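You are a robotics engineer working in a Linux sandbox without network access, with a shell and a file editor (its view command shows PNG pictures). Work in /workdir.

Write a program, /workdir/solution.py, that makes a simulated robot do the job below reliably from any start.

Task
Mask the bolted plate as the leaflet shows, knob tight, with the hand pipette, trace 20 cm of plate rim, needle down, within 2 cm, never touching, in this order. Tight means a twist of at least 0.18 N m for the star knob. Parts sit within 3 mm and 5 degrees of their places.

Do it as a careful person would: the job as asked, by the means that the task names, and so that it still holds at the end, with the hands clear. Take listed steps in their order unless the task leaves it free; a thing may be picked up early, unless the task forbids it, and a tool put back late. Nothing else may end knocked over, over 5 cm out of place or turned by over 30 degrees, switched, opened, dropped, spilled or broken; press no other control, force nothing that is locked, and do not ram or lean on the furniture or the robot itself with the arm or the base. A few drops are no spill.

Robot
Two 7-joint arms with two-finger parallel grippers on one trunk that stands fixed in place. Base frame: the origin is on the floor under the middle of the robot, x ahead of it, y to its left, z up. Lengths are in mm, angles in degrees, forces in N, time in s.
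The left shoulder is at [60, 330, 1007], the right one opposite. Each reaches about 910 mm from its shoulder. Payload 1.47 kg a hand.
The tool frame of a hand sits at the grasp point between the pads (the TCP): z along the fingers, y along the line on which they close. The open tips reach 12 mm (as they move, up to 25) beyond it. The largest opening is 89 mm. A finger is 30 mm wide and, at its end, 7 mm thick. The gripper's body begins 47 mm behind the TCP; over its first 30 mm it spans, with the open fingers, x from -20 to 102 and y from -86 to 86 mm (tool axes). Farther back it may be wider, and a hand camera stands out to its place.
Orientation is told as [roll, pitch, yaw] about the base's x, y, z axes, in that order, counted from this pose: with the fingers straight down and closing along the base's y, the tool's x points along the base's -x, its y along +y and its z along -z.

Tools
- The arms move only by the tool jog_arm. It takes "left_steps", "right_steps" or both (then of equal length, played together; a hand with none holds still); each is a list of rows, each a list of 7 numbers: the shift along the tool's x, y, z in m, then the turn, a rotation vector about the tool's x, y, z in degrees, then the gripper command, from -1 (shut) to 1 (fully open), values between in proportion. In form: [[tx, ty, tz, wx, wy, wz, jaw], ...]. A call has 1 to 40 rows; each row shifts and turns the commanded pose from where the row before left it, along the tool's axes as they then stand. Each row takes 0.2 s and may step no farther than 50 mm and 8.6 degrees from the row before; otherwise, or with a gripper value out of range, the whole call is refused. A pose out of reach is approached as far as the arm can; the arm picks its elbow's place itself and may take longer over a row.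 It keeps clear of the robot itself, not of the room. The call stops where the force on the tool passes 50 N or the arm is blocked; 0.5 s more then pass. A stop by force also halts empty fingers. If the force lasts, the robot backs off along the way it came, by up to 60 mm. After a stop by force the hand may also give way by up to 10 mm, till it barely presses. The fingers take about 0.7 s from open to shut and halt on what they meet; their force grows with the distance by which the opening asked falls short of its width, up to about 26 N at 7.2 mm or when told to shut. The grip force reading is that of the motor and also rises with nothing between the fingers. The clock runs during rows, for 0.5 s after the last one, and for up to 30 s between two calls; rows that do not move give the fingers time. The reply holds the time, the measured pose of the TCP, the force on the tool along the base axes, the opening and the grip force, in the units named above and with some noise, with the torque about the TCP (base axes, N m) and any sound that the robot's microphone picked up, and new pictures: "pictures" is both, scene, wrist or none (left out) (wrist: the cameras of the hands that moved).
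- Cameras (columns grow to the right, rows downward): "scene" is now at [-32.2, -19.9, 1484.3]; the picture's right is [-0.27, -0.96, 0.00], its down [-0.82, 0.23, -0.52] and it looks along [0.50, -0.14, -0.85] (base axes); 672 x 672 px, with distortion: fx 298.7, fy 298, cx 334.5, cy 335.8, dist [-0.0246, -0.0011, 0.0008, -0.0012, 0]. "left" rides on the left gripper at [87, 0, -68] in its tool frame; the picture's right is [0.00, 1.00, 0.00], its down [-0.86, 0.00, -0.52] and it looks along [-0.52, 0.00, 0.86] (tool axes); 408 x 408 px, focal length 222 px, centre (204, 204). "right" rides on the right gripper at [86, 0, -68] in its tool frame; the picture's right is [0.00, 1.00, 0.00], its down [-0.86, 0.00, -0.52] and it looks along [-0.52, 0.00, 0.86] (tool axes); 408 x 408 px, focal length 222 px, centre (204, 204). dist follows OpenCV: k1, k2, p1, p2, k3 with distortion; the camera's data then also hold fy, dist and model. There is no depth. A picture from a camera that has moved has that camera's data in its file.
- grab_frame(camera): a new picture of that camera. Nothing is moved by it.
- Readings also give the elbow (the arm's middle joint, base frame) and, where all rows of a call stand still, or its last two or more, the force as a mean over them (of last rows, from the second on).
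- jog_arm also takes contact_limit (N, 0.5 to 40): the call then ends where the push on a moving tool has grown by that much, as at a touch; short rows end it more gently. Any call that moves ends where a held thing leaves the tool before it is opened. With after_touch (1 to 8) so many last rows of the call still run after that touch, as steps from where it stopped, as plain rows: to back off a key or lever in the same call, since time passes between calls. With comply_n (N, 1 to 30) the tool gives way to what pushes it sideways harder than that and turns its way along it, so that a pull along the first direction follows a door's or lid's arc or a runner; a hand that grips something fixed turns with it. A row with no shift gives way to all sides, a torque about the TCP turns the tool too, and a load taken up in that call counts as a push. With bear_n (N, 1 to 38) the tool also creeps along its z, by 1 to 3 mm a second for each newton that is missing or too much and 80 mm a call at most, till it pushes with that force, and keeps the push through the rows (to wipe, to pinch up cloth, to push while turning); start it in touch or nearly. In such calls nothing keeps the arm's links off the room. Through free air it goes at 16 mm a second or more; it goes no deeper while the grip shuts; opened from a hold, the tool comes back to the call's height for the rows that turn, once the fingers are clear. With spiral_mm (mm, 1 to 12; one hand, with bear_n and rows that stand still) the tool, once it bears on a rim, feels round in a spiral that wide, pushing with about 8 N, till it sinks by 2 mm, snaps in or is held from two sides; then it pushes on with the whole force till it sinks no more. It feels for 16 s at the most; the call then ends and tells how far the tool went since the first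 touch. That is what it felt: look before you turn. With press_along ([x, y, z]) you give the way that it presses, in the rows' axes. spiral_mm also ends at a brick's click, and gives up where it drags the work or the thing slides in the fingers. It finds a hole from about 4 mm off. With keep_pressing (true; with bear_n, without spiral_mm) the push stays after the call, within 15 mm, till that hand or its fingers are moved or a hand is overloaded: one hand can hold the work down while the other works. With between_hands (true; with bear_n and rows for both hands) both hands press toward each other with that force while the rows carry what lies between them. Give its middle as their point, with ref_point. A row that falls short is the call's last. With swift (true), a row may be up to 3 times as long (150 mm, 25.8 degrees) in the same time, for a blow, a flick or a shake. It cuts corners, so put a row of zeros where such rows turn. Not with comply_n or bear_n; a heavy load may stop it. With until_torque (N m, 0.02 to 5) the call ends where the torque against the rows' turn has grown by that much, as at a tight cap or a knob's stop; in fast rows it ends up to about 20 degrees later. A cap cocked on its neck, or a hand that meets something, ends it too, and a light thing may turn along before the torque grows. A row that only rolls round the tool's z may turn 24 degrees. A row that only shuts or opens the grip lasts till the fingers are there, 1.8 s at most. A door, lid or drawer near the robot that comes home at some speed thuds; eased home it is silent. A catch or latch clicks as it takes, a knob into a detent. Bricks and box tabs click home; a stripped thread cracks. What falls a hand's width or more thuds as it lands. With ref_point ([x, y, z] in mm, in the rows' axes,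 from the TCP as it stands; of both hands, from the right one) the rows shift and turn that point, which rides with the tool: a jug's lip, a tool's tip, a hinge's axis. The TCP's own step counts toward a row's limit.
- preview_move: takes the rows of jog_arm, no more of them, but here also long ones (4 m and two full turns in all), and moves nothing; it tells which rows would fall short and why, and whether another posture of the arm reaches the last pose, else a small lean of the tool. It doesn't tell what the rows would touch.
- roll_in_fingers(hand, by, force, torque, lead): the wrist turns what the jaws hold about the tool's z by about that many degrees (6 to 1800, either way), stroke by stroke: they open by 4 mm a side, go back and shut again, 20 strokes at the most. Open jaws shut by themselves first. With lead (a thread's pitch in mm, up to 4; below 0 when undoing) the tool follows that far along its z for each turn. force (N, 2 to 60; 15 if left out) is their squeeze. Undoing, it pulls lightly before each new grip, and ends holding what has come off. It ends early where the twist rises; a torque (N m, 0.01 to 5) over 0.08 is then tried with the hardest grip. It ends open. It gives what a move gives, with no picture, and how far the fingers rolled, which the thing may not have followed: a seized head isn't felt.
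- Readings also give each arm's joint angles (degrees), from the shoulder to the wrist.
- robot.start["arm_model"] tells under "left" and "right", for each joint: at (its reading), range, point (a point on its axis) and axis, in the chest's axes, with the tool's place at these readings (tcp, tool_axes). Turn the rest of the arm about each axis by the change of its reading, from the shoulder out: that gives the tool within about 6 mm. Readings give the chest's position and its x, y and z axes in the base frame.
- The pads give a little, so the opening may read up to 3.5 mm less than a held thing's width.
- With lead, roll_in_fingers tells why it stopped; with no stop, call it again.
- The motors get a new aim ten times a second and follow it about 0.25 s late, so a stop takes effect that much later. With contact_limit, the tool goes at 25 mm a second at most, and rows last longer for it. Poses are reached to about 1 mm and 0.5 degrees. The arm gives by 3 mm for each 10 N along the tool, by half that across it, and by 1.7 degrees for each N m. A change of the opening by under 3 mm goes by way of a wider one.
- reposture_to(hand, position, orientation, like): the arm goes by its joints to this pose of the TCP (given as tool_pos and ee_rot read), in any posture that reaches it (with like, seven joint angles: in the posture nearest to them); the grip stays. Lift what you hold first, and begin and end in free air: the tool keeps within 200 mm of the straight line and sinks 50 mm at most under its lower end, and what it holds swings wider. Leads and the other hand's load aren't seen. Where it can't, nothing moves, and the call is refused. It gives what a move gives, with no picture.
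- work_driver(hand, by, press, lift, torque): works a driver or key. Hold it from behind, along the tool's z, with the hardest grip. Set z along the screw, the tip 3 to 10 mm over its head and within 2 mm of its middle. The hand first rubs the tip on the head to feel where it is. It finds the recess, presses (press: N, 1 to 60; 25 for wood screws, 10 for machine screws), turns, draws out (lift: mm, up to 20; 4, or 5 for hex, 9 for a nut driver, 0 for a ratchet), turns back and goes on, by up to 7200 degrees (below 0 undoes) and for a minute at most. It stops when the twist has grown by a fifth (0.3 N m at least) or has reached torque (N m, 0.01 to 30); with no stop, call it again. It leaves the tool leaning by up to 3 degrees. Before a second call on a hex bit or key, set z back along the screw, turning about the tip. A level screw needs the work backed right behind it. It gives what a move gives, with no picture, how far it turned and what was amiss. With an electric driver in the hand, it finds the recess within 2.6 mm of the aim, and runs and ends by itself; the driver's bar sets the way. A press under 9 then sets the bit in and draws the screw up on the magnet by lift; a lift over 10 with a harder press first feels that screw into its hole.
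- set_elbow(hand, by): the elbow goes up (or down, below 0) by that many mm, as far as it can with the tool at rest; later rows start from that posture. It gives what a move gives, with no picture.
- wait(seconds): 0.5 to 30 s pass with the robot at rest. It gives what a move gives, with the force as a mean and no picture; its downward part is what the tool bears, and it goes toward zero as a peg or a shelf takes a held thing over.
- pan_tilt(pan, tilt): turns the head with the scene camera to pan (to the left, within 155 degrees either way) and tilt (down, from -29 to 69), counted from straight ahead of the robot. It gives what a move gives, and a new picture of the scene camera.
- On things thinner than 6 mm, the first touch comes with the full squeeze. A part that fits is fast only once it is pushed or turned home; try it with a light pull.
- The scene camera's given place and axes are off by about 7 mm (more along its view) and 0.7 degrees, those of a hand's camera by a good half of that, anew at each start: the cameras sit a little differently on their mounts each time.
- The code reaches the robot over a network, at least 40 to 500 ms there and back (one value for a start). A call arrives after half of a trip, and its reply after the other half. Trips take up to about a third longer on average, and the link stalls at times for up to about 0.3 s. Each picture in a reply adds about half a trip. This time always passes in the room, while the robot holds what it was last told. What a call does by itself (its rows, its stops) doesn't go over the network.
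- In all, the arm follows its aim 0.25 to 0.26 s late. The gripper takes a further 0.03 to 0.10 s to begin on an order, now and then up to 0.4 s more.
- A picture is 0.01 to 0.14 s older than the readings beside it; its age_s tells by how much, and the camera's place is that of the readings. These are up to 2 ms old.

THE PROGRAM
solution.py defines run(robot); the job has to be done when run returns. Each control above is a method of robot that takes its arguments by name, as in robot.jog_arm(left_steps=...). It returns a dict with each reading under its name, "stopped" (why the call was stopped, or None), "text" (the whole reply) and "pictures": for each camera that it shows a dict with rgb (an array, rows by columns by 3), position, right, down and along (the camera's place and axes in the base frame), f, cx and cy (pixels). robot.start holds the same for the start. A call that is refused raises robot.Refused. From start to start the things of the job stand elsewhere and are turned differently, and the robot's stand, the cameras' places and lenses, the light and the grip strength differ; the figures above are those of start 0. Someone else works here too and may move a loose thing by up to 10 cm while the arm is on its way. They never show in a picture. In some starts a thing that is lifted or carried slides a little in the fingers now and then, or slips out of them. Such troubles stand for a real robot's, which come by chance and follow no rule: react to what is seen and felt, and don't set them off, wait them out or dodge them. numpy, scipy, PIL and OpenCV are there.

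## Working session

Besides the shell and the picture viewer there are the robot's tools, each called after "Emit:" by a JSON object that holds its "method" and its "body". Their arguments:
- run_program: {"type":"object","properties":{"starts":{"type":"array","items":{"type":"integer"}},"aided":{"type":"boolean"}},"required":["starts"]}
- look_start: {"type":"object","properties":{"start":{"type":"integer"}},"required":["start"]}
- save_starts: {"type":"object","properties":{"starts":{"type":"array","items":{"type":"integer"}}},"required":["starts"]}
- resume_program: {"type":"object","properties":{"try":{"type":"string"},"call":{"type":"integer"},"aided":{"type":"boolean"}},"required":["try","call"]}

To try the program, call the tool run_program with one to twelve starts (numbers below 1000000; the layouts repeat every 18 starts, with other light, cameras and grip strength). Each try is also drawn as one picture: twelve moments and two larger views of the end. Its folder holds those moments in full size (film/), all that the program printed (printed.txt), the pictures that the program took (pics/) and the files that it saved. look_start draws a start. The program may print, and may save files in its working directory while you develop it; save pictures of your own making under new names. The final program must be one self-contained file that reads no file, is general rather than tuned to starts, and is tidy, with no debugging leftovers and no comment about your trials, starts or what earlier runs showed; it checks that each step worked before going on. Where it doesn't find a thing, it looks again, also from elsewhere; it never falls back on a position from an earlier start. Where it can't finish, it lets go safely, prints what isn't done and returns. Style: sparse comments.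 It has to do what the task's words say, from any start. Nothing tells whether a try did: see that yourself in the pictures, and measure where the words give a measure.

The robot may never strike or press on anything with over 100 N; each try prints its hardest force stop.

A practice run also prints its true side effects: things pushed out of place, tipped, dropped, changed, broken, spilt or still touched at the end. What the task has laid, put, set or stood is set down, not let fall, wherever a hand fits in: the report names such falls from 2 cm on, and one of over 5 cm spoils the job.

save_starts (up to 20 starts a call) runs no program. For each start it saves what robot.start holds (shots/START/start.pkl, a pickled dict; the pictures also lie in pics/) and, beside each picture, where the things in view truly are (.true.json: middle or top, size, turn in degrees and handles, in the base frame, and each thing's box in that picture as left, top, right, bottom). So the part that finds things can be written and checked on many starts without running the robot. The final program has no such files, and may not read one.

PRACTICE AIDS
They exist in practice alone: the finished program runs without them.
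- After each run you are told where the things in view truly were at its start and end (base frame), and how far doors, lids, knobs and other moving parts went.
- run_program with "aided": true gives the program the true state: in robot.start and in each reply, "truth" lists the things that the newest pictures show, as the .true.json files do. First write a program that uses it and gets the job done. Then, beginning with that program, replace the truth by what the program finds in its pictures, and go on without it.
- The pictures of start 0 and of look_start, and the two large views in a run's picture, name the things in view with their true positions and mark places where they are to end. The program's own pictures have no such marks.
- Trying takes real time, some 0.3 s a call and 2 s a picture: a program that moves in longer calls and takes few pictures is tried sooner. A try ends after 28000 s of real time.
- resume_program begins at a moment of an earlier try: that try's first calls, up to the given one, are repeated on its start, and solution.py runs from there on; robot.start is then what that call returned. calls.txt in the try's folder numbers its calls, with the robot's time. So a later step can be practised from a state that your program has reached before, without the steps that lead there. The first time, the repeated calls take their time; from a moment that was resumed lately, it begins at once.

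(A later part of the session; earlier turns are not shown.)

```bash
cd /workdir && cat src/c_vision.py
```

```text
# Vision

Fit = namedtuple("Fit", "pose borne mount")


class View:
    """A picture with its camera, corrected by what is known of the camera's mount."""

    def __init__(self, picture, mount=np.eye(4)):
        self.picture, self.mount = picture, mount
        self.rgb = picture["rgb"].astype(np.float32)
        told = shift(*picture["position"])
        told[:3, :3] = np.transpose([picture[axis] for axis in ("right", "down", "along")])
        self.pose = told @ mount
        self.focal = np.array([picture["f"], picture.get("fy", picture["f"])])
        self.centre = np.array([picture["cx"], picture["cy"]]) - 0.5
        self.dist = np.array(picture.get("dist", np.zeros(5)), float)
        self.blind = np.zeros(self.rgb.shape[:2], np.float32)

    def covered(self, solid):
        pixels = self.project(solid).clip(-9000, 9000).round().astype(np.int32)
        return cv2.fillConvexPoly(np.zeros_like(self.blind), cv2.convexHull(pixels), 1.0)

    def without(self, solids, beyond=None):
        """The same view, blind where the solids cover it, and beyond one more."""
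        view = View(self.picture, self.mount)
        masks = [self.blind, *map(self.covered, solids)]
        view.blind = np.max(masks if beyond is None else masks + [1 - self.covered(beyond)], 0)
        return view

    def project(self, points, nudge=np.eye(4)):
        local = carry(inv(self.pose @ nudge), points)
        x, y = (local[..., i] / np.maximum(local[..., 2], 5.0) for i in (0, 1))
        k1, k2, p1, p2, k3 = self.dist
        r = np.minimum(x * x + y * y, 3.0)
        gain = 1 + r * (k1 + r * (k2 + r * k3))
        bent = (x * gain + 2 * p1 * x * y + p2 * (r + 2 * x * x),
                y * gain + 2 * p2 * x * y + p1 * (r + 2 * y * y))
        return np.stack(bent, -1) * self.focal + self.centre

    def shows(self, pixels):
        inside = ((pixels > 3) & (pixels < np.array(self.blind.shape[::-1]) - 4)).all(-1)
        return inside & (sample(self.blind, pixels) < 0.01)

    def tone(self, colour):
        tone = self.rgb @ np.array(TONES[colour], np.float32)
        if colour == "black":  # lettering and glints are closed over
            return cv2.morphologyEx(tone, cv2.MORPH_CLOSE, np.ones((5, 5)))
        return tone

    def purity(self, colour):
        """Like tone, but its contrasts do not depend on the light."""
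        tone = np.log(self.rgb + 12) @ np.array(TONES[colour], np.float32)
        if colour == "black" and not self.blind.all():
            return np.clip(tone - np.median(tone[self.blind == 0]), -0.4, 1)
        return tone


def sample(image, pixels):
    return map_coordinates(image, [pixels[..., 1], pixels[..., 0]], order=1, mode="nearest")


def lattice(corners, cell, pad=0):
    low, high = np.min(corners, 0), np.max(corners, 0)
    axes = [low[i] + cell * np.arange(-pad, int((high[i] - low[i]) / cell) + pad + 1) for i in (0, 1)]
    return np.stack(np.meshgrid(*axes, [0.0], indexing="ij"), -1)[:, :, 0]


def within(polygon, points):
    faces = ConvexHull(np.asarray(polygon)[:, :2]).equations
    return (points[..., :2] @ faces[:, :2].T + faces[:, 2] < 1e-6).all(-1)


def search(view, part, height, region, count, purity=None):
    """The level poses in a convex region at which a part's colour stands out, the best first."""
    size = norm(part.around, axis=1).max()
    cell = np.clip(size / 50, 3, 8)
    pad = int(size / cell) + 2
    plan, wide = lattice(region, cell), lattice(region, cell, pad)
    rows, columns = plan.shape[:2]
    purity = cv2.GaussianBlur(view.purity(part.colour) if purity is None else purity, (0, 0), 0.8)

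    @lru_cache(None)
    def layer(z):
        pixels = view.project(wide + [0, 0, height + z])
        seen = view.shows(pixels)
        return np.float32([sample(purity, pixels) * seen, seen])

    def mean(probes):
        total = np.zeros((2, rows, columns), np.float32)
        for x, y, z in probes:
            i, j = pad + round(x / cell), pad + round(y / cell)
            total += layer(2 * cell * round(z / cell / 2))[:, i:i + rows, j:j + columns]
        return total[0] / np.maximum(total[1], 1), total[1] / len(probes)

    best, yaws = np.zeros((2, rows, columns))
    for yaw in part.yaws:
        (inner, seen), (outer, framed) = (mean(carry(turn(z=yaw), probes))
                                          for probes in (part.inside, part.around))
        share = np.minimum(seen, framed)
        score = (inner - outer) * np.sqrt(share) * (share > 0.3)
        yaws[score > best] = yaw
        best = np.maximum(best, score)
    best *= within(region, plan)
    poses = []
    while len(poses) < count and best.max() > part.contrast:
        peak = np.unravel_index(best.argmax(), best.shape)
        poses.append(shift(*plan[peak][:2], height) @ turn(z=yaws[peak]))
        best[norm(plan - plan[peak], axis=-1) < 0.6 * size + 10] = 0
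    return poses


def inset(polygon, margin):
    centre, sides, angle = cv2.minAreaRect(np.float32(polygon))
    return cv2.boxPoints((centre, np.subtract(sides, 2 * margin), angle)).astype(float)


def tabletop(view, plate):
    """How much each pixel looks like the green table round the plate, from 0 to 1."""
    hues = cv2.blur(np.dstack([view.purity("green"), view.purity("blue")]), (3, 3))
    grey, around = (np.transpose([sample(hues[..., i], view.project(carry(plate, points)))
                                  for i in (0, 1)])
                    for points in (circle(70, 30, 40), circle(330, 0, 90)))
    table = np.median(around[np.argsort(around[:, 0])[-40:]], 0)
    tolerance = 0.5 * norm(table - np.median(grey, 0))
    return np.exp(-(norm(hues - table, axis=-1) / tolerance) ** 4).astype(np.float32)


def outline(view, solids, pose, spacing=2.5):
    """Points on the visible outline of convex solids, with their outward normals in the picture."""
    points, normals, owners, hulls = [], [], [], []
    for number, solid in enumerate(solids):
        pixels = view.project(carry(pose, solid))
        a = cv2.convexHull(pixels.astype(np.float32), returnPoints=False)[:, 0]
        b = np.roll(a, -1)
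        sides = pixels[b] - pixels[a]
        lengths = norm(sides, axis=1) + 1e-9
        outward = sides[:, ::-1] * [1, -1] / lengths[:, None]
        ends = np.r_[0, np.cumsum(lengths)]
        along = np.arange(0, ends[-1], np.clip(spacing, ends[-1] / 200, ends[-1] / 16))
        k = np.searchsorted(ends[:-1], along, "right") - 1
        share = ((along - ends[k]) / lengths[k])[:, None]
        points.append(solid[a[k]] * (1 - share) + solid[b[k]] * share)
        normals.append(outward[k])
        owners.append(np.full(len(k), number))
        hulls.append((outward, (outward * pixels[a]).sum(1)))
    points, normals, owners = np.vstack(points), np.vstack(normals), np.concatenate(owners)
    pixels = view.project(carry(pose, points))
    keep = view.shows(pixels) & view.shows(pixels + 2 * normals)
    for number, (outward, offsets) in enumerate(hulls):
        keep &= (owners == number) | (((pixels + normals) @ outward.T - offsets).max(1) > 0.5)
    return points[keep], normals[keep]


def edges(view, tone, solids, pose, reach):
    """Pairs outline points with the nearby places where the tone falls off."""
    points, normals = outline(view, solids, pose)
    pixels = view.project(carry(pose, points))
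    offsets = np.arange(-reach - 2, reach + 2.01, 0.25)
    profile = sample(tone, pixels[:, None] + normals[:, None] * offsets[:, None])
    fall = -4 * gaussian_filter1d(profile, 3, axis=1, order=1, mode="nearest")
    peak = (fall * np.exp(-0.5 * (offsets / (reach + 1)) ** 2)).argmax(1)
    strength = fall[np.arange(len(peak)), peak]
    near = abs(offsets - offsets[peak][:, None]) < 2.6
    weight = np.maximum(fall - 0.5 * strength[:, None], 0) * near + 1e-9
    found = (weight * offsets).sum(1) / weight.sum(1)
    good = (strength > 2.0) & (abs(found) <= reach)
    places = pixels + normals * found[:, None]
    return points[good], places[good], normals[good], len(points)


def fit_outline(views, part, pose, freedom, slack=(0,) * 6, reaches=(8, 4, 2.5), faces=()):
    """Fits a part's pose to pictures, and tells what share of its outline they bear out.

    freedom is the likely error of the pose in its six own axes, slack that of the camera's mount.
    faces are pieces of the part that have outlines of their own.
    """
    scale = np.r_[freedom, slack].astype(float)
    free = np.flatnonzero(scale)
    shapes = [part.solids, *([face] for face in faces)]
    sights = [(view, view.tone(part.colour), shape) for view in views for shape in shapes]

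    def poses(state):
        change = np.zeros(12)
        change[free] = state * scale[free]
        return pose @ part.middle @ step(change[:6]) @ inv(part.middle), step(change[6:])

    def misses(state):
        trial, nudge = poses(state)
        return np.concatenate([
            ((view.project(carry(trial, points), nudge) - places) * normals).sum(1)
            for (view, _, _), (points, places, normals, _) in zip(sights, pairs)])

    def residuals(state):
        miss = misses(state) / (reach / 4)
        damped = np.arcsinh(miss) if reach > 4 else np.sign(miss) * np.sqrt(np.log1p(miss ** 2))
        return np.r_[damped * reach / 4, 0.5 * state]

    state = np.zeros(len(free))
    for reach in reaches:
        trial, nudge = poses(state)
        pairs = [edges(view, tone, shape, view.pose @ inv(view.pose @ nudge) @ trial, reach)
                 for view, tone, shape in sights]
        state = least_squares(residuals, state, max_nfev=20).x
    borne = np.exp(-0.5 * misses(state) ** 2).sum() / max(sum(pair[3] for pair in pairs), 12)
    trial, nudge = poses(state)
    return Fit(trial, borne, nudge)


def fit_held(view, part, pose):
    """Fits the pose of a part between the fingers, where it may have slid down and tipped."""
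    centre = pose @ part.middle
    down = -pose[2, :3] * [1, 0, 1] - [0, 0, part is not PIPETTE]
    down /= max(norm(down), 0.1)

    def merit(fit):
        change = difference(centre, fit.pose @ part.middle)
        slide = max(change[:3] @ down, 0)
        return (fit.borne - 0.004 * slide - 0.015 * norm(change[:3] - slide * down)
                - 0.008 * abs(change[4]))

    fits = []
    for slide, tip in itertools.product((0, 4, 8, 12, 16), (0, -6, 6)):
        guess = centre @ shift(*slide * down) @ turn(y=tip) @ inv(part.middle)
        fits.append(fit_outline([view], part, guess, part.play, reaches=(7, 4, 2.5), faces=part.faces))
        if merit(fits[-1]) > 0.8:
            break
    return max(fits, key=merit)
```

```bash
cd /workdir && cat src/d_arm.py src/e_bench.py
```

```text
# The arms

OPEN, ALOFT = 89.0, 1080.0
FOREARM_REACH, WRIST_BACK, WRIST_OFFSET = 640.0, 247.0, 76.0


class Rig:
    """The robot, with its latest readings and all that it has heard."""

    def __init__(self, robot):
        self.robot = robot
        self.readings = dict(robot.start)
        self.sounds = []

    def call(self, tool, **arguments):
        try:
            reply = getattr(self.robot, tool)(**arguments)
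        except self.robot.Refused as refusal:
            raise Trouble(f"{tool} was refused: {refusal}") from refusal
        self.readings.update(reply)
        self.sounds += re.findall("snap|click|pop|crack|thud", str(reply.get("heard")))
        return reply

    @property
    def clicked(self):
        return self.sounds[-1:] in (["snap"], ["click"])

    def picture(self, camera):
        return self.call("grab_frame", camera=camera)["pictures"][camera]


class Arm:
    def __init__(self, rig, side):
        self.rig, self.side = rig, side
        self.sign = 1 if side == "left" else -1
        joint = rig.readings["arm_model"][side]["point"][0]
        self.shoulder = np.add(rig.readings["chest position"], joint)
        self.opening = self.gap
        self.mount = np.eye(4)
        self.plate = None
        self.load = self.grip = self.origin = None

    def reading(self, name):
        return np.array(self.rig.readings[f"{self.side}_{name}"], float)

    @property
    def pose(self):
        pose = shift(*self.reading("tool_pos"))
        pose[:3, :3] = Rotation.from_euler("xyz", self.reading("ee_rot"), degrees=True).as_matrix()
        return pose @ turn(y=180)

    @property
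    def gap(self):
        return float(self.reading("finger_gap"))

    def stance(self, pose):
        """A pose as radius, bearing and height about the shoulder, lean, and twist of the wrist."""
        offset = pose[:3, 3] - self.shoulder
        lean = swing(-pose[:3, 2])
        twist = wrap(heading((inv(lean) @ pose)[:, 0]) - heading(offset))
        return np.r_[norm(offset[:2]), heading(offset), pose[2, 3],
                     difference(np.eye(4), lean)[3:5], twist]

    def pose_at(self, stance):
        radius, bearing, z, lean_x, lean_y, twist = stance
        place = shift(*polar(radius, bearing, z) + self.shoulder * [1, 1, 0])
        return place @ turn(lean_x, lean_y) @ turn(z=bearing + twist) @ HELD

    def strain(self, pose):
        """How awkward a pose is for the arm; infinite where it cannot take it."""
        flange = carry(pose, [0, 0, -WRIST_BACK]) - self.shoulder
        along = flange @ pose[:3, 2]
        stretch = np.hypot(along, np.sqrt(flange @ flange - along ** 2) - WRIST_OFFSET)
        twist = abs(self.stance(pose)[5])
        if not 120 < stretch < FOREARM_REACH or twist > 160:
            return np.inf
        return (max(stretch - 540, 220 - stretch, 0) / 35) ** 2 + (twist / 95) ** 4

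    def cloud(self, pose):
        load = [carry(self.grip, self.load.cloud)] if self.load else []
        return carry(pose, np.vstack([*hand_clouds(round(self.gap)), *load]))

    def bringing(self, pose):
        """The tool pose that puts the held thing at this pose."""
        return pose @ inv(self.grip)

    def height_over(self, seat):
        return (inv(seat) @ self.pose @ self.grip)[2, 3]

    def solids(self):
        fingers, body = hand_solids(self.gap)
        return [carry(self.pose, solid) for solid in fingers + body[:1]]

    def look(self):
        return View(self.rig.picture(self.side), self.mount).without(self.solids())

    def jog(self, moves, **options):
        jaw = float(np.clip(2 * self.opening / OPEN - 1, -1, 1))
        rows = [[*map(float, np.r_[np.divide(move[:3], 1000), move[3:]]), jaw] for move in moves]
        reply = self.rig.call("jog_arm", **{self.side + "_steps": rows}, **options)
        if self.load and self.gap < self.load.width - 4:
            part, self.load = self.load, None
            raise Dropped(f"the {part.name} slipped out of the fingers")
        return reply

    def follow(self, poses, stride=40.0, **options):
        """Goes through the poses, and tells why it stopped short, if it did."""
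        moves = []
        for before, after in zip([self.pose, *poses], poses):
            whole = difference(before, after)
            count = int(max(norm(whole[:3]) / stride, norm(whole[3:]) / min(stride, 8))) + 1
            for n in range(count):
                moves.append(difference(step(whole * n / count), step(whole * (n + 1) / count)))
        for first in range(0, len(moves), 40):
            stopped = self.jog(moves[first:first + 40], **options)["stopped"]
            if stopped:
                return stopped
        return None

    def move(self, *poses, stride=40.0, **options):
        """Goes through free air."""
        stopped = self.follow(poses, stride, **options)
        if not stopped and distance(self.pose, poses[-1]) > 6:
            stopped = self.follow(poses[-1:], stride, **options)
        if stopped or distance(self.pose, poses[-1]) > 6:
            raise Trouble(f"the {self.side} hand fell short: {stopped or 'out of reach'}")

    def straighten(self):
        """Brings the elbow back over the arm, from where it strays as the wrist turns."""
        stray = abs(self.reading("joint angles")[2])
        if stray > 60 and self.pose[2, 3] < ALOFT:
            self.move(shift(z=ALOFT - self.pose[2, 3]) @ self.pose)
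        if stray > 20 and self.pose[2, 3] > ALOFT - 10:
            like = [-self.sign * self.stance(self.pose)[1], 0, 0, *self.reading("joint angles")[3:]]
            with suppress(Trouble):
                self.rig.call("reposture_to", hand=self.side, like=list(map(float, like)),
                              position=self.reading("tool_pos").tolist(),
                              orientation=self.reading("ee_rot").tolist())
        elif stray > 35:
            self.rig.call("set_elbow", hand=self.side, by=150)

    def set_opening(self, opening):
        if opening != self.opening:
            self.opening = opening
            self.jog([np.zeros(6)])

    def release(self):
        if self.load:
            self.load = None
            self.set_opening(self.gap + 10)

    def sweep(self, start, end):
        """Poses that lead from one stance to another, round the shoulder."""
        trial = [self.pose_at(stance) for stance in np.linspace(start, end, 6)]
        moves = np.array([difference(*pair) for pair in zip(trial, trial[1:])])
        rows = 5 * max(norm(moves[:, :3], axis=1).max() / 38, norm(moves[:, 3:], axis=1).max() / 7.6)
        return [self.pose_at(stance) for stance in np.linspace(start, end, int(rows) + 2)]


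# The bench

class Bench:
    """What is known of the table and the things on it."""

    def __init__(self):
        self.plate = self.leaflet = None
        self.top = WORKSPACE
        self.loose = {part: [] for part in COUNTS}
        self.fitted = []

    @property
    def height(self):
        return TABLE if self.plate is None else self.plate[2, 3]

    def find_fixtures(self, view):
        for pose in search(view, PLATE, TABLE, WORKSPACE, 3):
            fit = fit_outline([view], PLATE, pose, (8, 8, 0, 0, 0, 4), reaches=(3, 2))
            if fit.borne > 0.6:
                self.plate = fit.pose
                self.find_furniture(view)
                return True
        return False

    def find_furniture(self, view):
        table = tabletop(view, self.plate)
        plan = lattice(WORKSPACE, 5) + [0, 0, self.height]
        pixels = view.project(plan)
        mask = np.uint8((sample(table, pixels) > 0.5) & view.shows(pixels))
        _, patches = cv2.connectedComponents(cv2.morphologyEx(mask, cv2.MORPH_OPEN, np.ones((7, 7))))
        points = plan[(patches > 0) & (np.bincount(patches.ravel())[patches] > 1500)][:, :2]
        if len(points) > 5000:
            self.top = inset(points, 5)
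        light = np.log(view.rgb.mean(-1) + 12)
        paper = 1 - table + np.clip(light - np.median(light[table > 0.5]), 0, 0.7)
        view = view.without([carry(self.plate, PLATE_HULL)])
        behind = carry(self.plate, grid((120, 400), (-330, 330), [0]))[:, :2]
        found = search(view, LEAFLET, self.height, behind, 1, paper)
        self.leaflet = found[0] if found else self.leaflet

    def obstacles(self, but=None):
        clouds = [carry(self.plate, PLATE_CLOUD)]
        if self.leaflet is not None:
            clouds.append(carry(self.leaflet, EASEL_CLOUD))
        things = [(part, pose) for part, poses in self.loose.items() for pose in poses]
        clouds += [carry(pose, part.cloud) for part, pose in things + self.fitted if pose is not but]
        return cKDTree(np.vstack(clouds))

    def beside_fixtures(self, view):
        solids = [carry(self.plate, PLATE_HULL)]
        if self.leaflet is not None:
            solids.append(carry(self.leaflet, EASEL))
        corners = np.c_[self.top, np.full(len(self.top), self.height)]
        border = np.linspace(corners, np.roll(corners, 1, 0), 20).reshape(-1, 3)
        return view.without(solids, beyond=border)

    def spot(self, view, part, region, count):
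        """The poses of the parts of one kind that rest in a region, the surest first."""
        fits = [refine(view, part, rough)
                for rough in search(view, part, self.height + part.rest, region, count + 3)
                if within(self.top, rough[:3, 3])]
        poses = []
        for fit in sorted(fits, key=lambda fit: -fit.borne):
            apart = all(distance(fit.pose, pose) > 15 for pose in poses)
            if apart and fit.borne > (0.5 if part is PIPETTE else 0.65):
                poses.append(fit.pose)
        return poses[:count]

    def notice(self, view, region):
        """Brings the loose things in a region up to date, and returns those that it sees."""
        view = self.beside_fixtures(view)
        seen = {}
        for part, total in COUNTS.items():
            count = total - sum(kind is part for kind, _ in self.fitted)
            seen[part] = self.spot(view, part, region, count) if count else []
            hidden = [pose for pose in self.loose[part]
                      if all(distance(pose, other) > 25 for other in seen[part])
                      and not (within(region, pose[:3, 3])
                               and view.shows(view.project(carry(pose, part.cloud))).all())]
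            self.loose[part] = (seen[part] + hidden)[:count]
            if part is PIPETTE:
                view = view.without([carry(pose, part.solids[0]) for pose in seen[part]])
        return seen

    def take(self, part, pose):
        self.loose[part] = [other for other in self.loose[part] if other is not pose]


def around(point, radius):
    return (circle(radius, 0, 8) + point)[:, :2]


def refine(view, part, pose, freedom=(6, 6, 0, 0, 0)):
    scale = view.focal[0] / distance(view.pose, pose)
    reaches = np.maximum(np.array([7, 3, 1.5]) * scale, 2.5)
    freedom = (*freedom, 10 * (part in (KNOB, PIPETTE)))
    fits = [fit_outline([view], part, pose @ turn(z=yaw), freedom, reaches=reaches)
            for yaw in ((0, 20, -20) if part is KNOB else (0,))]
    return max(fits, key=lambda fit: fit.borne)


def clearance(obstacles, points, enough=25.0):
    return min(obstacles.query(points, distance_upper_bound=enough)[0].min(), enough)
```

```bash
cd /workdir && cat src/f_job.py
```

```text
# The job

Plan = namedtuple("Plan", "cost arm pose")
HOVER = 55.0
KNOB_TWIST = 0.3
TRACE_LENGTH = 280.0
NEEDLE_OUT, NEEDLE_UP = 7.0, 8.5


def cheapest(plans):
    return min(plans, key=lambda plan: plan.cost, default=Plan(np.inf, None, None))


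def effort(arm, pose, opening, obstacles):
    """The cost of coming in along the tool to a pose; infinite if the hand does not fit."""
    cost = arm.strain(pose) + arm.strain(pose @ shift(z=-HOVER))
    if cost == np.inf:
        return cost
    blades, rest = (min(clearance(obstacles, carry(pose @ shift(z=-back), points), enough)
                        for back in (0, 20, 45))
                    for points, enough in zip(hand_clouds(round(opening)), (12, 20)))
    if blades < 2 or rest < 4:
        return np.inf
    return cost + (12 - blades) ** 2 / 15 + (20 - rest) ** 2 / 25


class Job:
    def __init__(self, robot):
        self.rig = Rig(robot)
        self.arms = [Arm(self.rig, side) for side in ("left", "right")]
        self.active = None
        self.bench = Bench()
        self.head_mount = np.eye(4)

    @property
    def ready(self):
        return [arm for arm in self.arms if arm.plate is not None]

    # Getting about

    def fly(self, arm, goal, stride=40.0):
        """Goes up as far as needed, across and down to a pose."""
        arm.straighten()
        start, end = arm.stance(arm.pose), arm.stance(goal)
        obstacles = None if self.bench.plate is None else self.bench.obstacles()
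        for height in self.bench.height + np.arange(0, 361, 20):
            start[2], end[2] = max(start[2], height), max(end[2], height)
            poses = arm.sweep(start, end)
            if obstacles and all(clearance(obstacles, arm.cloud(pose), 30) == 30 for pose in poses):
                break
        arm.move(*poses, goal, stride=stride)

    def park(self, arm):
        parking = arm.pose_at((380, arm.sign * 65, ALOFT, 0, 0, 0))
        if distance(arm.pose, parking) > 30:
            self.fly(arm, parking)

    def travel(self, arm, goal, stride=40.0):
        for other in self.arms:
            if other is not arm:
                self.park(other)
        self.active = arm
        self.fly(arm, goal, stride)

    # Looking

    def overlook(self):
        for arm in self.arms:
            self.park(arm)
        view = View(self.rig.picture("scene"), self.head_mount)
        return view.without([solid for arm in self.arms for solid in arm.solids()])

    def viewpoint(self, arm, target, away, twist=0, lean=(0, 0)):
        """A pose from which the hand's camera sees a point; lean is outward and to the left."""
        bearing = heading(target - arm.shoulder)
        obstacles = self.bench.obstacles()
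        for extra, farther in itertools.product((0, -10, -20, -30), (0, 40, 80)):
            pose = (shift(*target) @ turn(z=bearing) @ turn(-lean[1], lean[0] + extra)
                    @ turn(z=twist) @ shift(z=away + farther) @ HELD)
            if arm.strain(pose) < 6 and clearance(obstacles, arm.cloud(pose), 40) == 40:
                return pose
        return None

    def calibrate(self, arm):
        """Measures the plate, and the mount of a hand's camera, from several sides."""
        target = carry(self.bench.plate, [70, 0, 45])
        stations = [self.viewpoint(arm, target, 135, twist, lean) for twist, lean in
                    ((-110, (0, 0)), (-50, (-25, 0)), (0, (0, 22)), (50, (0, -22)), (110, (0, 0)))]
        stations = [pose for pose in stations if pose is not None]
        if len(stations) < 4:
            return
        views = []
        for pose in stations:
            self.travel(arm, pose)
            views.append(arm.look())
        for plate in search(views[0], PLATE, self.bench.height, around(self.bench.plate[:3, 3], 70), 2):
            fit = fit_outline(views, PLATE, plate, (10, 10, 3, 0, 0, 4), (4, 4, 4, 0.5, 0.5, 0.5),
                              reaches=(12, 8, 5, 3, 2))
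            note('calib', arm.side, round(fit.borne, 2), fit.pose[:3, 3], round(heading(fit.pose[:, 0]), 2), difference(np.eye(4), fit.mount))  # DEV
            if fit.borne > 0.6:
                arm.mount = arm.mount @ fit.mount
                arm.plate = self.bench.plate = fit.pose
                return

    def survey(self):
        view = self.overlook()
        if not self.bench.find_fixtures(view):
            raise Trouble("the plate was not found")
        rough = self.bench.plate
        for arm in self.arms:
            self.calibrate(arm)
        if not self.ready:
            raise Trouble("the plate could not be measured")
        mount = inv(view.pose) @ self.bench.plate @ inv(rough) @ view.pose
        self.head_mount = mount @ fit_outline([View(view.picture, mount)], PLATE, self.bench.plate,
                                              (0,) * 6, (8, 8, 15, 0.7, 0.7, 0.7), (3, 2)).mount
        view = View(view.picture, self.head_mount)
        self.bench.find_furniture(view)
        self.bench.notice(view, self.bench.top)

    def inspect(self, point, away=170, radius=220):
        """Looks at the table round a point with the nearer hand, and returns what it sees."""
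        for arm in sorted(self.ready, key=lambda arm: norm(point - arm.shoulder)
                          - 200 * (arm is self.active)):
            pose = self.viewpoint(arm, point, away)
            if pose is not None:
                self.travel(arm, pose)
                return self.bench.notice(arm.look(), around(point, radius))
        return {}

    def locate(self, part):
        """Finds a loose part with a hand's camera, looking ever wider for it."""
        def leads():
            yield from [pose[:3, 3] for pose in self.bench.loose[part]]
            self.bench.notice(self.overlook(), self.bench.top)
            yield from [pose[:3, 3] for pose in self.bench.loose[part]]
            spots = carry(self.bench.plate, polar(360, np.array([75, 112, -112, -75, 45, -45]), 0))
            yield from sorted(spots, key=lambda spot: abs(spot[1] - beside))

        beside = self.bench.plate[1, 3] + (-1000 if part.colour == "black" else 1000)
        for point in leads():
            if self.inspect(point).get(part):
                return
        raise Trouble(f"no loose {part.name} was found")

    # Handling

    def plan_seat(self, arm, part, seat, grip):
        """The best way to turn a round part for its seat."""
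        obstacles = self.bench.obstacles()
        seats = [seat @ turn(z=spin) for spin in range(0, 360, 15)]
        return cheapest(Plan(effort(arm, pose @ inv(grip), part.width + 10, obstacles), arm, pose)
                        for pose in seats)

    def plan_grasp(self, part, pose, errands):
        obstacles = self.bench.obstacles(but=pose)
        plans = []
        for spin, lean in itertools.product(part.spins, part.leans):
            grasp = pose @ turn(z=spin) @ turn(x=lean) @ shift(z=part.grip_height) @ HELD
            lowest = min(carry(grasp, hand_clouds(round(gap))[0])[:, 2].min()
                         for gap in (part.width, part.opening))
            grasp = grasp @ shift(z=min(lowest - self.bench.height - 4, 0))
            plans += [Plan(effort(arm, grasp, part.opening, obstacles) + (lean / 7) ** 2 + errand
                           + 3 * (arm is not self.active), arm, grasp)
                      for arm, errand in errands.items() if errand < np.inf]
        return cheapest(plans)

    def fetch(self, part, seat=None):
        """Picks up a loose part with a hand that can take it to its seat on the plate."""
        if self.active.load is part:
            return self.active
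        grip = shift(z=part.grip_height) @ HELD
        errands = {arm: 0 if seat is None else self.plan_seat(arm, part, arm.plate @ seat, grip).cost
                   for arm in self.ready}
        sure = part.colour != "black"
        for _ in range(6):
            if not (sure and self.bench.loose[part]):
                self.locate(part)
            plans = [(self.plan_grasp(part, pose, errands), pose) for pose in self.bench.loose[part]]
            (cost, arm, grasp), pose = min(plans, key=lambda entry: entry[0].cost)
            sure = cost < np.inf
            note('plan', part.name, arm and arm.side, round(cost, 1), pose[:3, 3], arm and arm.stance(grasp))  # DEV
            if not sure:
                continue
            arm.opening = part.opening
            self.travel(arm, grasp @ shift(z=-HOVER))
            view = arm.look()
            seen = self.bench.notice(view, around(pose[:3, 3], 150))[part]
            sure = bool(seen)
            seen = [other for other in seen if distance(other, pose) < 12]
            if not seen:
                continue
            pose = seen[0]
            cost, _, better = self.plan_grasp_near(arm, part, pose, grasp)
            check('seen', part, pose, cost)  # DEV
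            if cost < np.inf and self.grasp(arm, part, pose, better):
                return arm
        raise Trouble(f"the {part.name} could not be picked up")

    def plan_grasp_near(self, arm, part, pose, grasp):
        """A planned grasp, moved to where the part is now seen."""
        if len(part.spins) > 6:
            spins = [heading((inv(pose) @ grasp)[:, 0])]
        else:
            spins = [min(part.spins, key=lambda spin: abs(
                wrap(spin - heading((inv(pose) @ grasp)[:, 0]))))]
        return self.plan_grasp(replace(part, spins=spins), pose, {arm: 0})

    def grasp(self, arm, part, pose, grasp):
        """Goes down on a part and grips it, unless it has been moved meanwhile."""
        arm.move(grasp @ shift(z=-HOVER + 10), stride=10)
        if not arm.follow([grasp @ shift(z=-8), grasp], 5, contact_limit=6):
            fit = refine(arm.look(), part, pose)
            x, y, z = (inv(arm.pose) @ fit.pose)[:3, 3]
            check('close', part, fit.pose, 100 * fit.borne, x, y)  # DEV
            if fit.borne > 0.4 and np.hypot(x, y) < 4:
                arm.set_opening(0.0)
                if abs(arm.gap / part.width - 1) < 0.2:
                    arm.load, arm.grip = part, shift(x, 0, z) @ HELD
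                    arm.origin = arm.pose @ arm.grip
                    self.bench.take(part, pose)
                    self.lift(arm)
                    return True
        note('grasp failed', arm.gap)  # DEV
        arm.set_opening(part.opening)
        arm.move(arm.pose @ shift(z=-HOVER), stride=15)
        return False

    def lift(self, arm):
        """Raises the load, going away from the plate if the rim is in the way."""
        obstacles = self.bench.obstacles()
        first = arm.pose @ shift(z=-14)
        outward = heading(first[:3, 3] - self.bench.plate[:3, 3])

        def path(away):
            aside = shift(*polar(away, outward, 0)) @ first
            return [first] + [shift(z=z) @ aside for z in range(0, 91, 10)]

        away = max((0, 15, 30, 45), key=lambda away: min(
            clearance(obstacles, arm.cloud(pose), 12) for pose in path(away)[1:]))
        arm.move(*path(away)[:6], stride=12)

    def gauge(self, arm):
        """Measures where the load sits between the fingers, in case it has slid."""
        fit = fit_held(arm.look(), arm.load, arm.pose @ arm.grip)
        held(arm, fit)  # DEV
        change = difference(arm.pose @ arm.grip, fit.pose)
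        if fit.borne > 0.45 and (norm(change[:3]) > 2 or norm(change[3:]) > 2.5):
            arm.grip = inv(arm.pose) @ fit.pose

    def present(self, arm, place, stand_off):
        """Brings the load to just over its seat, and returns the seat as the load is turned."""
        cost, _, seat = self.plan_seat(arm, arm.load, arm.plate @ place, arm.grip)
        if cost == np.inf:
            raise Trouble(f"there is no room to put the {arm.load.name} in")
        self.travel(arm, arm.bringing(seat @ shift(z=stand_off + 35)))
        self.gauge(arm)
        for _ in range(3):
            for extra in (8, 3, 0):
                arm.move(arm.bringing(seat @ shift(z=stand_off + extra)), stride=4, contact_limit=10)
            miss = (inv(seat) @ arm.pose @ arm.grip)[:2, 3]
            note('  lined', miss)  # DEV
            if norm(miss) < 0.8:
                break
        return seat

    def press(self, arm, seat, depth, force):
        """Goes in to a height over the seat or to a touch, and returns the height reached."""
        arm.follow([arm.bringing(seat @ shift(z=depth))], 1.5, contact_limit=force)
        note('  press', force, (inv(seat) @ arm.pose @ arm.grip)[:3, 3], self.rig.sounds[-1:], arm.pose[:3, :3].T @ arm.reading('force'))  # DEV
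        return arm.height_over(seat)

    def feel_in(self, arm, seat, force, width):
        arm.jog(np.zeros((3, 6)), bear_n=force, spiral_mm=width)
        note('  feel', (inv(seat) @ arm.pose @ arm.grip)[:3, 3], self.rig.sounds[-1:])  # DEV
        return arm.height_over(seat)

    def withdraw(self, arm, seat, why):
        arm.move(arm.bringing(seat @ shift(z=arm.height_over(seat) + HOVER)), stride=8)
        raise Trouble(why)

    def leave(self, arm, part, seat):
        """Lets go and backs off, and returns the part's pose as it is then seen."""
        arm.release()
        arm.move(arm.pose @ shift(z=-HOVER), stride=12)
        fit = refine(arm.look(), part, seat, (0.3, 0.3, 5, 0, 0))
        note('  left', part.name, round(fit.borne, 2), (inv(seat) @ fit.pose)[:3, 3])  # DEV
        return fit.pose

    def put_back(self, arm):
        part = arm.load
        if part is None:
            return
        self.travel(arm, arm.bringing(arm.origin @ shift(z=HOVER)), 25)
        self.gauge(arm)
        arm.move(arm.bringing(arm.origin @ shift(z=20)), stride=12)
        self.press(arm, arm.origin, -8, 5)
        self.bench.loose[part].append(arm.origin)
        arm.release()
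        arm.move(arm.pose @ shift(z=-HOVER), stride=12)

    # The steps

    def fit_disc(self):
        place = STUD @ shift(z=DISC_SEAT)
        arm = self.fetch(DISC, place)
        seat = self.present(arm, place, STUD_TOP - DISC_SEAT + 4)
        height = self.press(arm, seat, -4, 5)
        if height > 3:
            height = self.feel_in(arm, seat, 8, 5)
        if height > 3:
            self.withdraw(arm, seat, "the disc did not go down the stud")
        self.bench.fitted.append((DISC, seat))
        self.leave(arm, DISC, seat)

    def fit_knob(self):
        place = STUD @ shift(z=KNOB_SEAT)
        arm = self.fetch(KNOB, place)
        seat = self.present(arm, place, STUD_TOP - KNOB_SEAT + 4)
        start = THREAD_START - KNOB_SEAT
        height = self.press(arm, seat, start - 3, 8)
        if height > start + 2.5:
            height = self.feel_in(arm, seat, 8, 4)
        if height > start + 2.5:
            self.withdraw(arm, seat, "the knob did not find the thread")
        self.bench.fitted.append((KNOB, seat))
        hold = seat @ shift(z=start + KNOB.grip_height) @ HELD
        if norm(difference(arm.pose, hold)) > 3.5:
            arm.release()
            arm.move(hold, stride=4)
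        arm.load = None
        for _ in range(4):
            reply = self.rig.call("roll_in_fingers", hand=arm.side, by=1200, lead=1.25, torque=KNOB_TWIST)
            note('  roll', reply.get('fingers rolled'), reply['stopped'], (inv(seat) @ arm.pose)[:3, 3])  # DEV
            if reply["stopped"]:
                break
        arm.opening = arm.gap
        self.leave(arm, KNOB, seat)

    def fit_bung(self, part, ring):
        arm = self.fetch(part, ring)
        seat = self.present(arm, ring, 14)
        self.rig.sounds.clear()
        height = self.press(arm, seat, -3, 9)
        if not self.rig.clicked and height > 2:
            self.feel_in(arm, seat, 10, 4)
        if not self.rig.clicked:
            self.press(arm, seat, -5, 16)
        if not self.rig.clicked:
            self.withdraw(arm, seat, "a bung did not click")
        self.bench.fitted.append((part, seat))
        self.leave(arm, part, seat)

    def plan_trace(self, arm):
        """Poses of the pipette that lead its needle along a stretch of the rim.

        The hand points along the rim as well as it can: a pipette that tips between the fingers
        then swings its needle along the rim, and not into it.
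        """
        obstacles = self.bench.obstacles()
        tips = carry(arm.plate, rim(np.arange(-125, 126, 2.5), NEEDLE_OUT, NEEDLE_UP))
        tangents = heading(-arm.sign * gaussian_filter1d(tips, 4, axis=0, order=1, mode="nearest").T)
        lengths = np.r_[0, np.cumsum(norm(np.diff(tips, axis=0), axis=1))]
        hand = carry(inv(arm.grip), hand_clouds(round(arm.gap))[1][::3])
        bulk = np.vstack([hand, PIPETTE.cloud[PIPETTE.cloud[:, 0] > -100][::5]])
        plans = []
        for slant in range(-60, 61, 15):
            poses = [shift(*tip) @ turn(z=tangent + slant) @ turn(y=-90) @ shift(*-NEEDLE_TIP)
                     for tip, tangent in zip(tips, tangents)]
            costs = np.repeat([arm.strain(arm.bringing(pose))
                               + (40 - clearance(obstacles, carry(pose, bulk), 40)) ** 2 / 40
                               for pose in poses[::2]], 2)
            for first, last in enumerate(np.searchsorted(lengths, lengths + TRACE_LENGTH)):
                if last < len(poses):
                    cost = costs[first:last + 1].max() + (slant / 20) ** 2
                    plans.append(Plan(cost, arm, poses[first:last + 1]))
        note('trace', cheapest(plans).cost, [carry(cheapest(plans).pose[i], NEEDLE_TIP) for i in (0, -1)], [round(heading(-cheapest(plans).pose[i][:, 2])) for i in (0, -1)])  # DEV
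        return cheapest(plans).pose

    def trace(self):
        arm = self.fetch(PIPETTE)
        poses = self.plan_trace(arm)
        self.travel(arm, arm.bringing(shift(z=40) @ poses[0]), 25)
        self.gauge(arm)
        for first in range(0, len(poses), 5):
            arm.move(*map(arm.bringing, poses[first:first + 5]), stride=10)
            self.gauge(arm)
        arm.move(shift(z=45) @ arm.pose, stride=15)

    def finish(self):
        for arm in self.arms:
            with suppress(Trouble):
                self.put_back(arm)
            with suppress(Trouble):
                self.park(arm)


def persevere(action, tries=4):
    for _ in range(tries - 1):
        try:
            return action()
        except Trouble as trouble:
            print(f"Trying again: {trouble}.")
            note('AGAIN', trouble)  # DEV
            PROXY.grab_frame(camera='left'), PROXY.grab_frame(camera='right')  # DEV
    return action()


def run(robot):
    job = Job(robot)
    steps = [("find the plate", job.survey), ("put the disc on", job.fit_disc),
             ("tighten the knob", job.fit_knob)]
    for number, ring in enumerate(RINGS):
        part = RED if number < COUNTS[RED] else GREEN
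        steps.append((f"click a {part.name} into ring {number + 1}", partial(job.fit_bung, part, ring)))
    steps += [("trace the rim", job.trace), ("put the pipette back", lambda: job.put_back(job.active))]
    try:
        while steps:
            persevere(steps[0][1])
            del steps[0]
    except Trouble as trouble:
        print(f"Stopped: {trouble}. Not done: {', '.join(name for name, _ in steps)}.")
    job.finish()
```

```bash
cd /workdir && cat dev/wrap.py dev/build.sh dev/sub.py dev/sum.py dev/show.sh; ls dev runs
```

```text
# ---- development wrapper ----
import pickle as _pickle, time as _time
np.set_printoptions(suppress=True, linewidth=200, precision=1)
_run = run
class _Proxy:
    def __init__(s, r): s.r = r; s.start = r.start; s.Refused = r.Refused; s.n = 0; s.st = dict(r.start); s.log = open('log.txt', 'w'); s.truth = None
    def __getattr__(s, name):
        def f(**k):
            o = getattr(s.r, name)(**k); s.st.update(o)
            if name == 'grab_frame':
                c = k['camera']; s.truth = o.get('truth')
                _pickle.dump(dict(pic=o['pictures'][c], truth=o.get('truth'), st={a: b for a, b in s.st.items() if a not in ('pictures', 'truth', 'text')}), open(f'v_{s.n:03d}_{c}.pkl', 'wb'))
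                print('PIC', s.n, c, file=s.log); s.n += 1
            else:
                h = k.get('hand') or ('left' if 'left_steps' in k else 'right')
                rows = k.get(h + '_steps', [])
                print(name, h[0], len(rows), {a: b for a, b in k.items() if 'steps' not in a and a != 'hand'} or '', 't', s.st['time_s'], s.st[h + '_tool_pos'], s.st[h + '_ee_rot'], 'F', s.st[h + '_force'], 'gap', s.st[h + '_finger_gap'], 'q', [round(q) for q in s.st[h + '_joint angles']], o.get('heard') or '', o.get('stopped') or '', file=s.log)
            s.log.flush()
            return o
        return f
def run(robot):
    global PROXY
    PROXY = _Proxy(robot); t = _time.process_time()
    try: _run(PROXY)
    except Trouble as e: print('TROUBLE', e)
    finally: print('cpu', round(_time.process_time() - t), 'sim', PROXY.st['time_s'], 'pics', PROXY.n)
def note(*a):
    print(f"[{PROXY.n}]", *a, file=PROXY.log); PROXY.log.flush()
def _true(part, near):
    t = [t for t in PROXY.truth or [] if part.name.split()[-1] in t['name']]
    return min(t, key=lambda t: norm(t['centre'] - near)) if t else None
_MID = dict(disc=[0, 0, 11], knob=[0, 0, 11.5], bung=[0, 0, 6], pipette=[-48.5, 0, 0])
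def check(tag, part, pose, *a):
    c = carry(pose, _MID[part.name.split()[-1]]); t = _true(part, c)
    note(' ', tag, part.name, c, t and f"err {c - t['centre']}", *[round(x, 1) for x in a])
def held(arm, fit):
    m = _MID[arm.load.name.split()[-1]]; c = carry(arm.pose @ arm.grip, m); t = _true(arm.load, c)
    d = difference(arm.pose @ arm.grip, fit.pose)
    if arm.load is PIPETTE and t and t['tilt'] < 30:
        e = carry(arm.plate, rim(np.arange(0, 360, 0.25), 1.3)); tip = carry(fit.pose, NEEDLE_TIP); k = norm(e - tip, axis=1).argmin()
        note('   needle', tip, 'to edge', tip - e[k], 'true foot', t['foot_top_z'][0])
    note('  gauge', d[[0, 2, 4]], round(fit.borne, 2), 'gap', arm.gap, t and f"true {(arm.pose @ arm.grip)[:3, :3].T @ (t['centre'] - c)} tilt {t['tilt']} vs {np.degrees(np.arccos(np.clip((arm.pose @ arm.grip)[2, 2 if arm.load is not PIPETTE else 0], -1, 1))):.1f}")
cd /workdir; if [ "$1" = final ]; then cat src/*.py | grep -v "# DEV$" > solution.py; else cat src/*.py dev/wrap.py $1 > solution.py; fi; python3 -c "import solution"; rm -rf __pycache__
def sub(f,a,b):
    f='/workdir/src/'+f if '/' not in f else f
    s=open(f).read(); assert s.count(a)==1,(f,a[:60],s.count(a)); open(f,'w').write(s.replace(a,b))
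def cut(f,a,z,b):
    """replace from a up to (not including) z"""
    f='/workdir/src/'+f if '/' not in f else f
    s=open(f).read(); assert s.count(a)==1,(f,a[:60],s.count(a)); i=s.index(a); j=s.index(z,i+1) if z else len(s); open(f,'w').write(s[:i]+b+s[j:])
import sys,re,glob
for r in sorted(glob.glob(sys.argv[1])):
    print('==',r[5:])
    for l in open(r+'/log.txt'):
        l=l.rstrip()
        m=re.search(r'gauge \[(.*?)\] (\S+) .*true \[(.*)\] tilt (\S+) vs (\S+)',l)
        if m:
            g=list(map(float,m[1].split())); v=list(map(float,m[3].split()))
            if max(map(abs,v))<2.2 and abs(float(m[4])-float(m[5]))<2 and max(map(abs,g))<2.5 and float(m[2])>.5: continue
        elif re.search(r'left (disc|knob|\w+ bung) ',l):
            m=re.search(r' (\S+) \[(.*)\]',l.split('left')[1]); v=list(map(float,m[2].split()))
            if float(m[1])>.7 and max(map(abs,v))<2: continue
        elif not re.search(r'gauge|AGAIN|failed|feel|trace |thud|pop|crack|left the tool|plan .* inf',l): continue
        print(re.sub(r' +',' ',l).replace('array','')[:int(sys.argv[2]) if len(sys.argv)>2 else 130])
# show.sh RUN FROM_LINE_FROM_END
grep -v '^PIC' runs/$1/log.txt | tail -$2 | sed -E "s/'contact_limit'/cl/; s/stopped in row/st/; s/jog_arm/j/" | cut -c1-${3:-200}
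dev:
ba0.py
ba1.pkl
ba1.py
ba2.pkl
ba2.py
base.py
build.sh
crop.py
e1.py
e2.py
e3.py
e4.py
e5.py
e6.py
e7.py
h1.py
h2.py
h3.py
h4.py
h5.py
h6.py
h7.py
hand.py
held.py
kin.py
lib.py
m0.png
m1.png
m2.png
mock.py
mont.py
o.png
o2.png
p1.py
ph.py
r1.py
rect0.py
rim.pkl
rim.py
sh.sh
shape.py
show.sh
stud.py
sub.py
sum.py
t1.py
t2.py
wrap.py

runs:
002_start0
003_start0
004_start0
005_start0
006_start0
007_start0
008_start0
009_start0
009_start11
009_start12
009_start13
009_start15
009_start17
009_start3
009_start4
009_start6
010_start0
010_start11
010_start3
011_start1
011_start11
011_start2
011_start3
011_start4
011_start5
012_start1
012_start10
012_start12
012_start13
012_start6
012_start7
012_start8
012_start9
```

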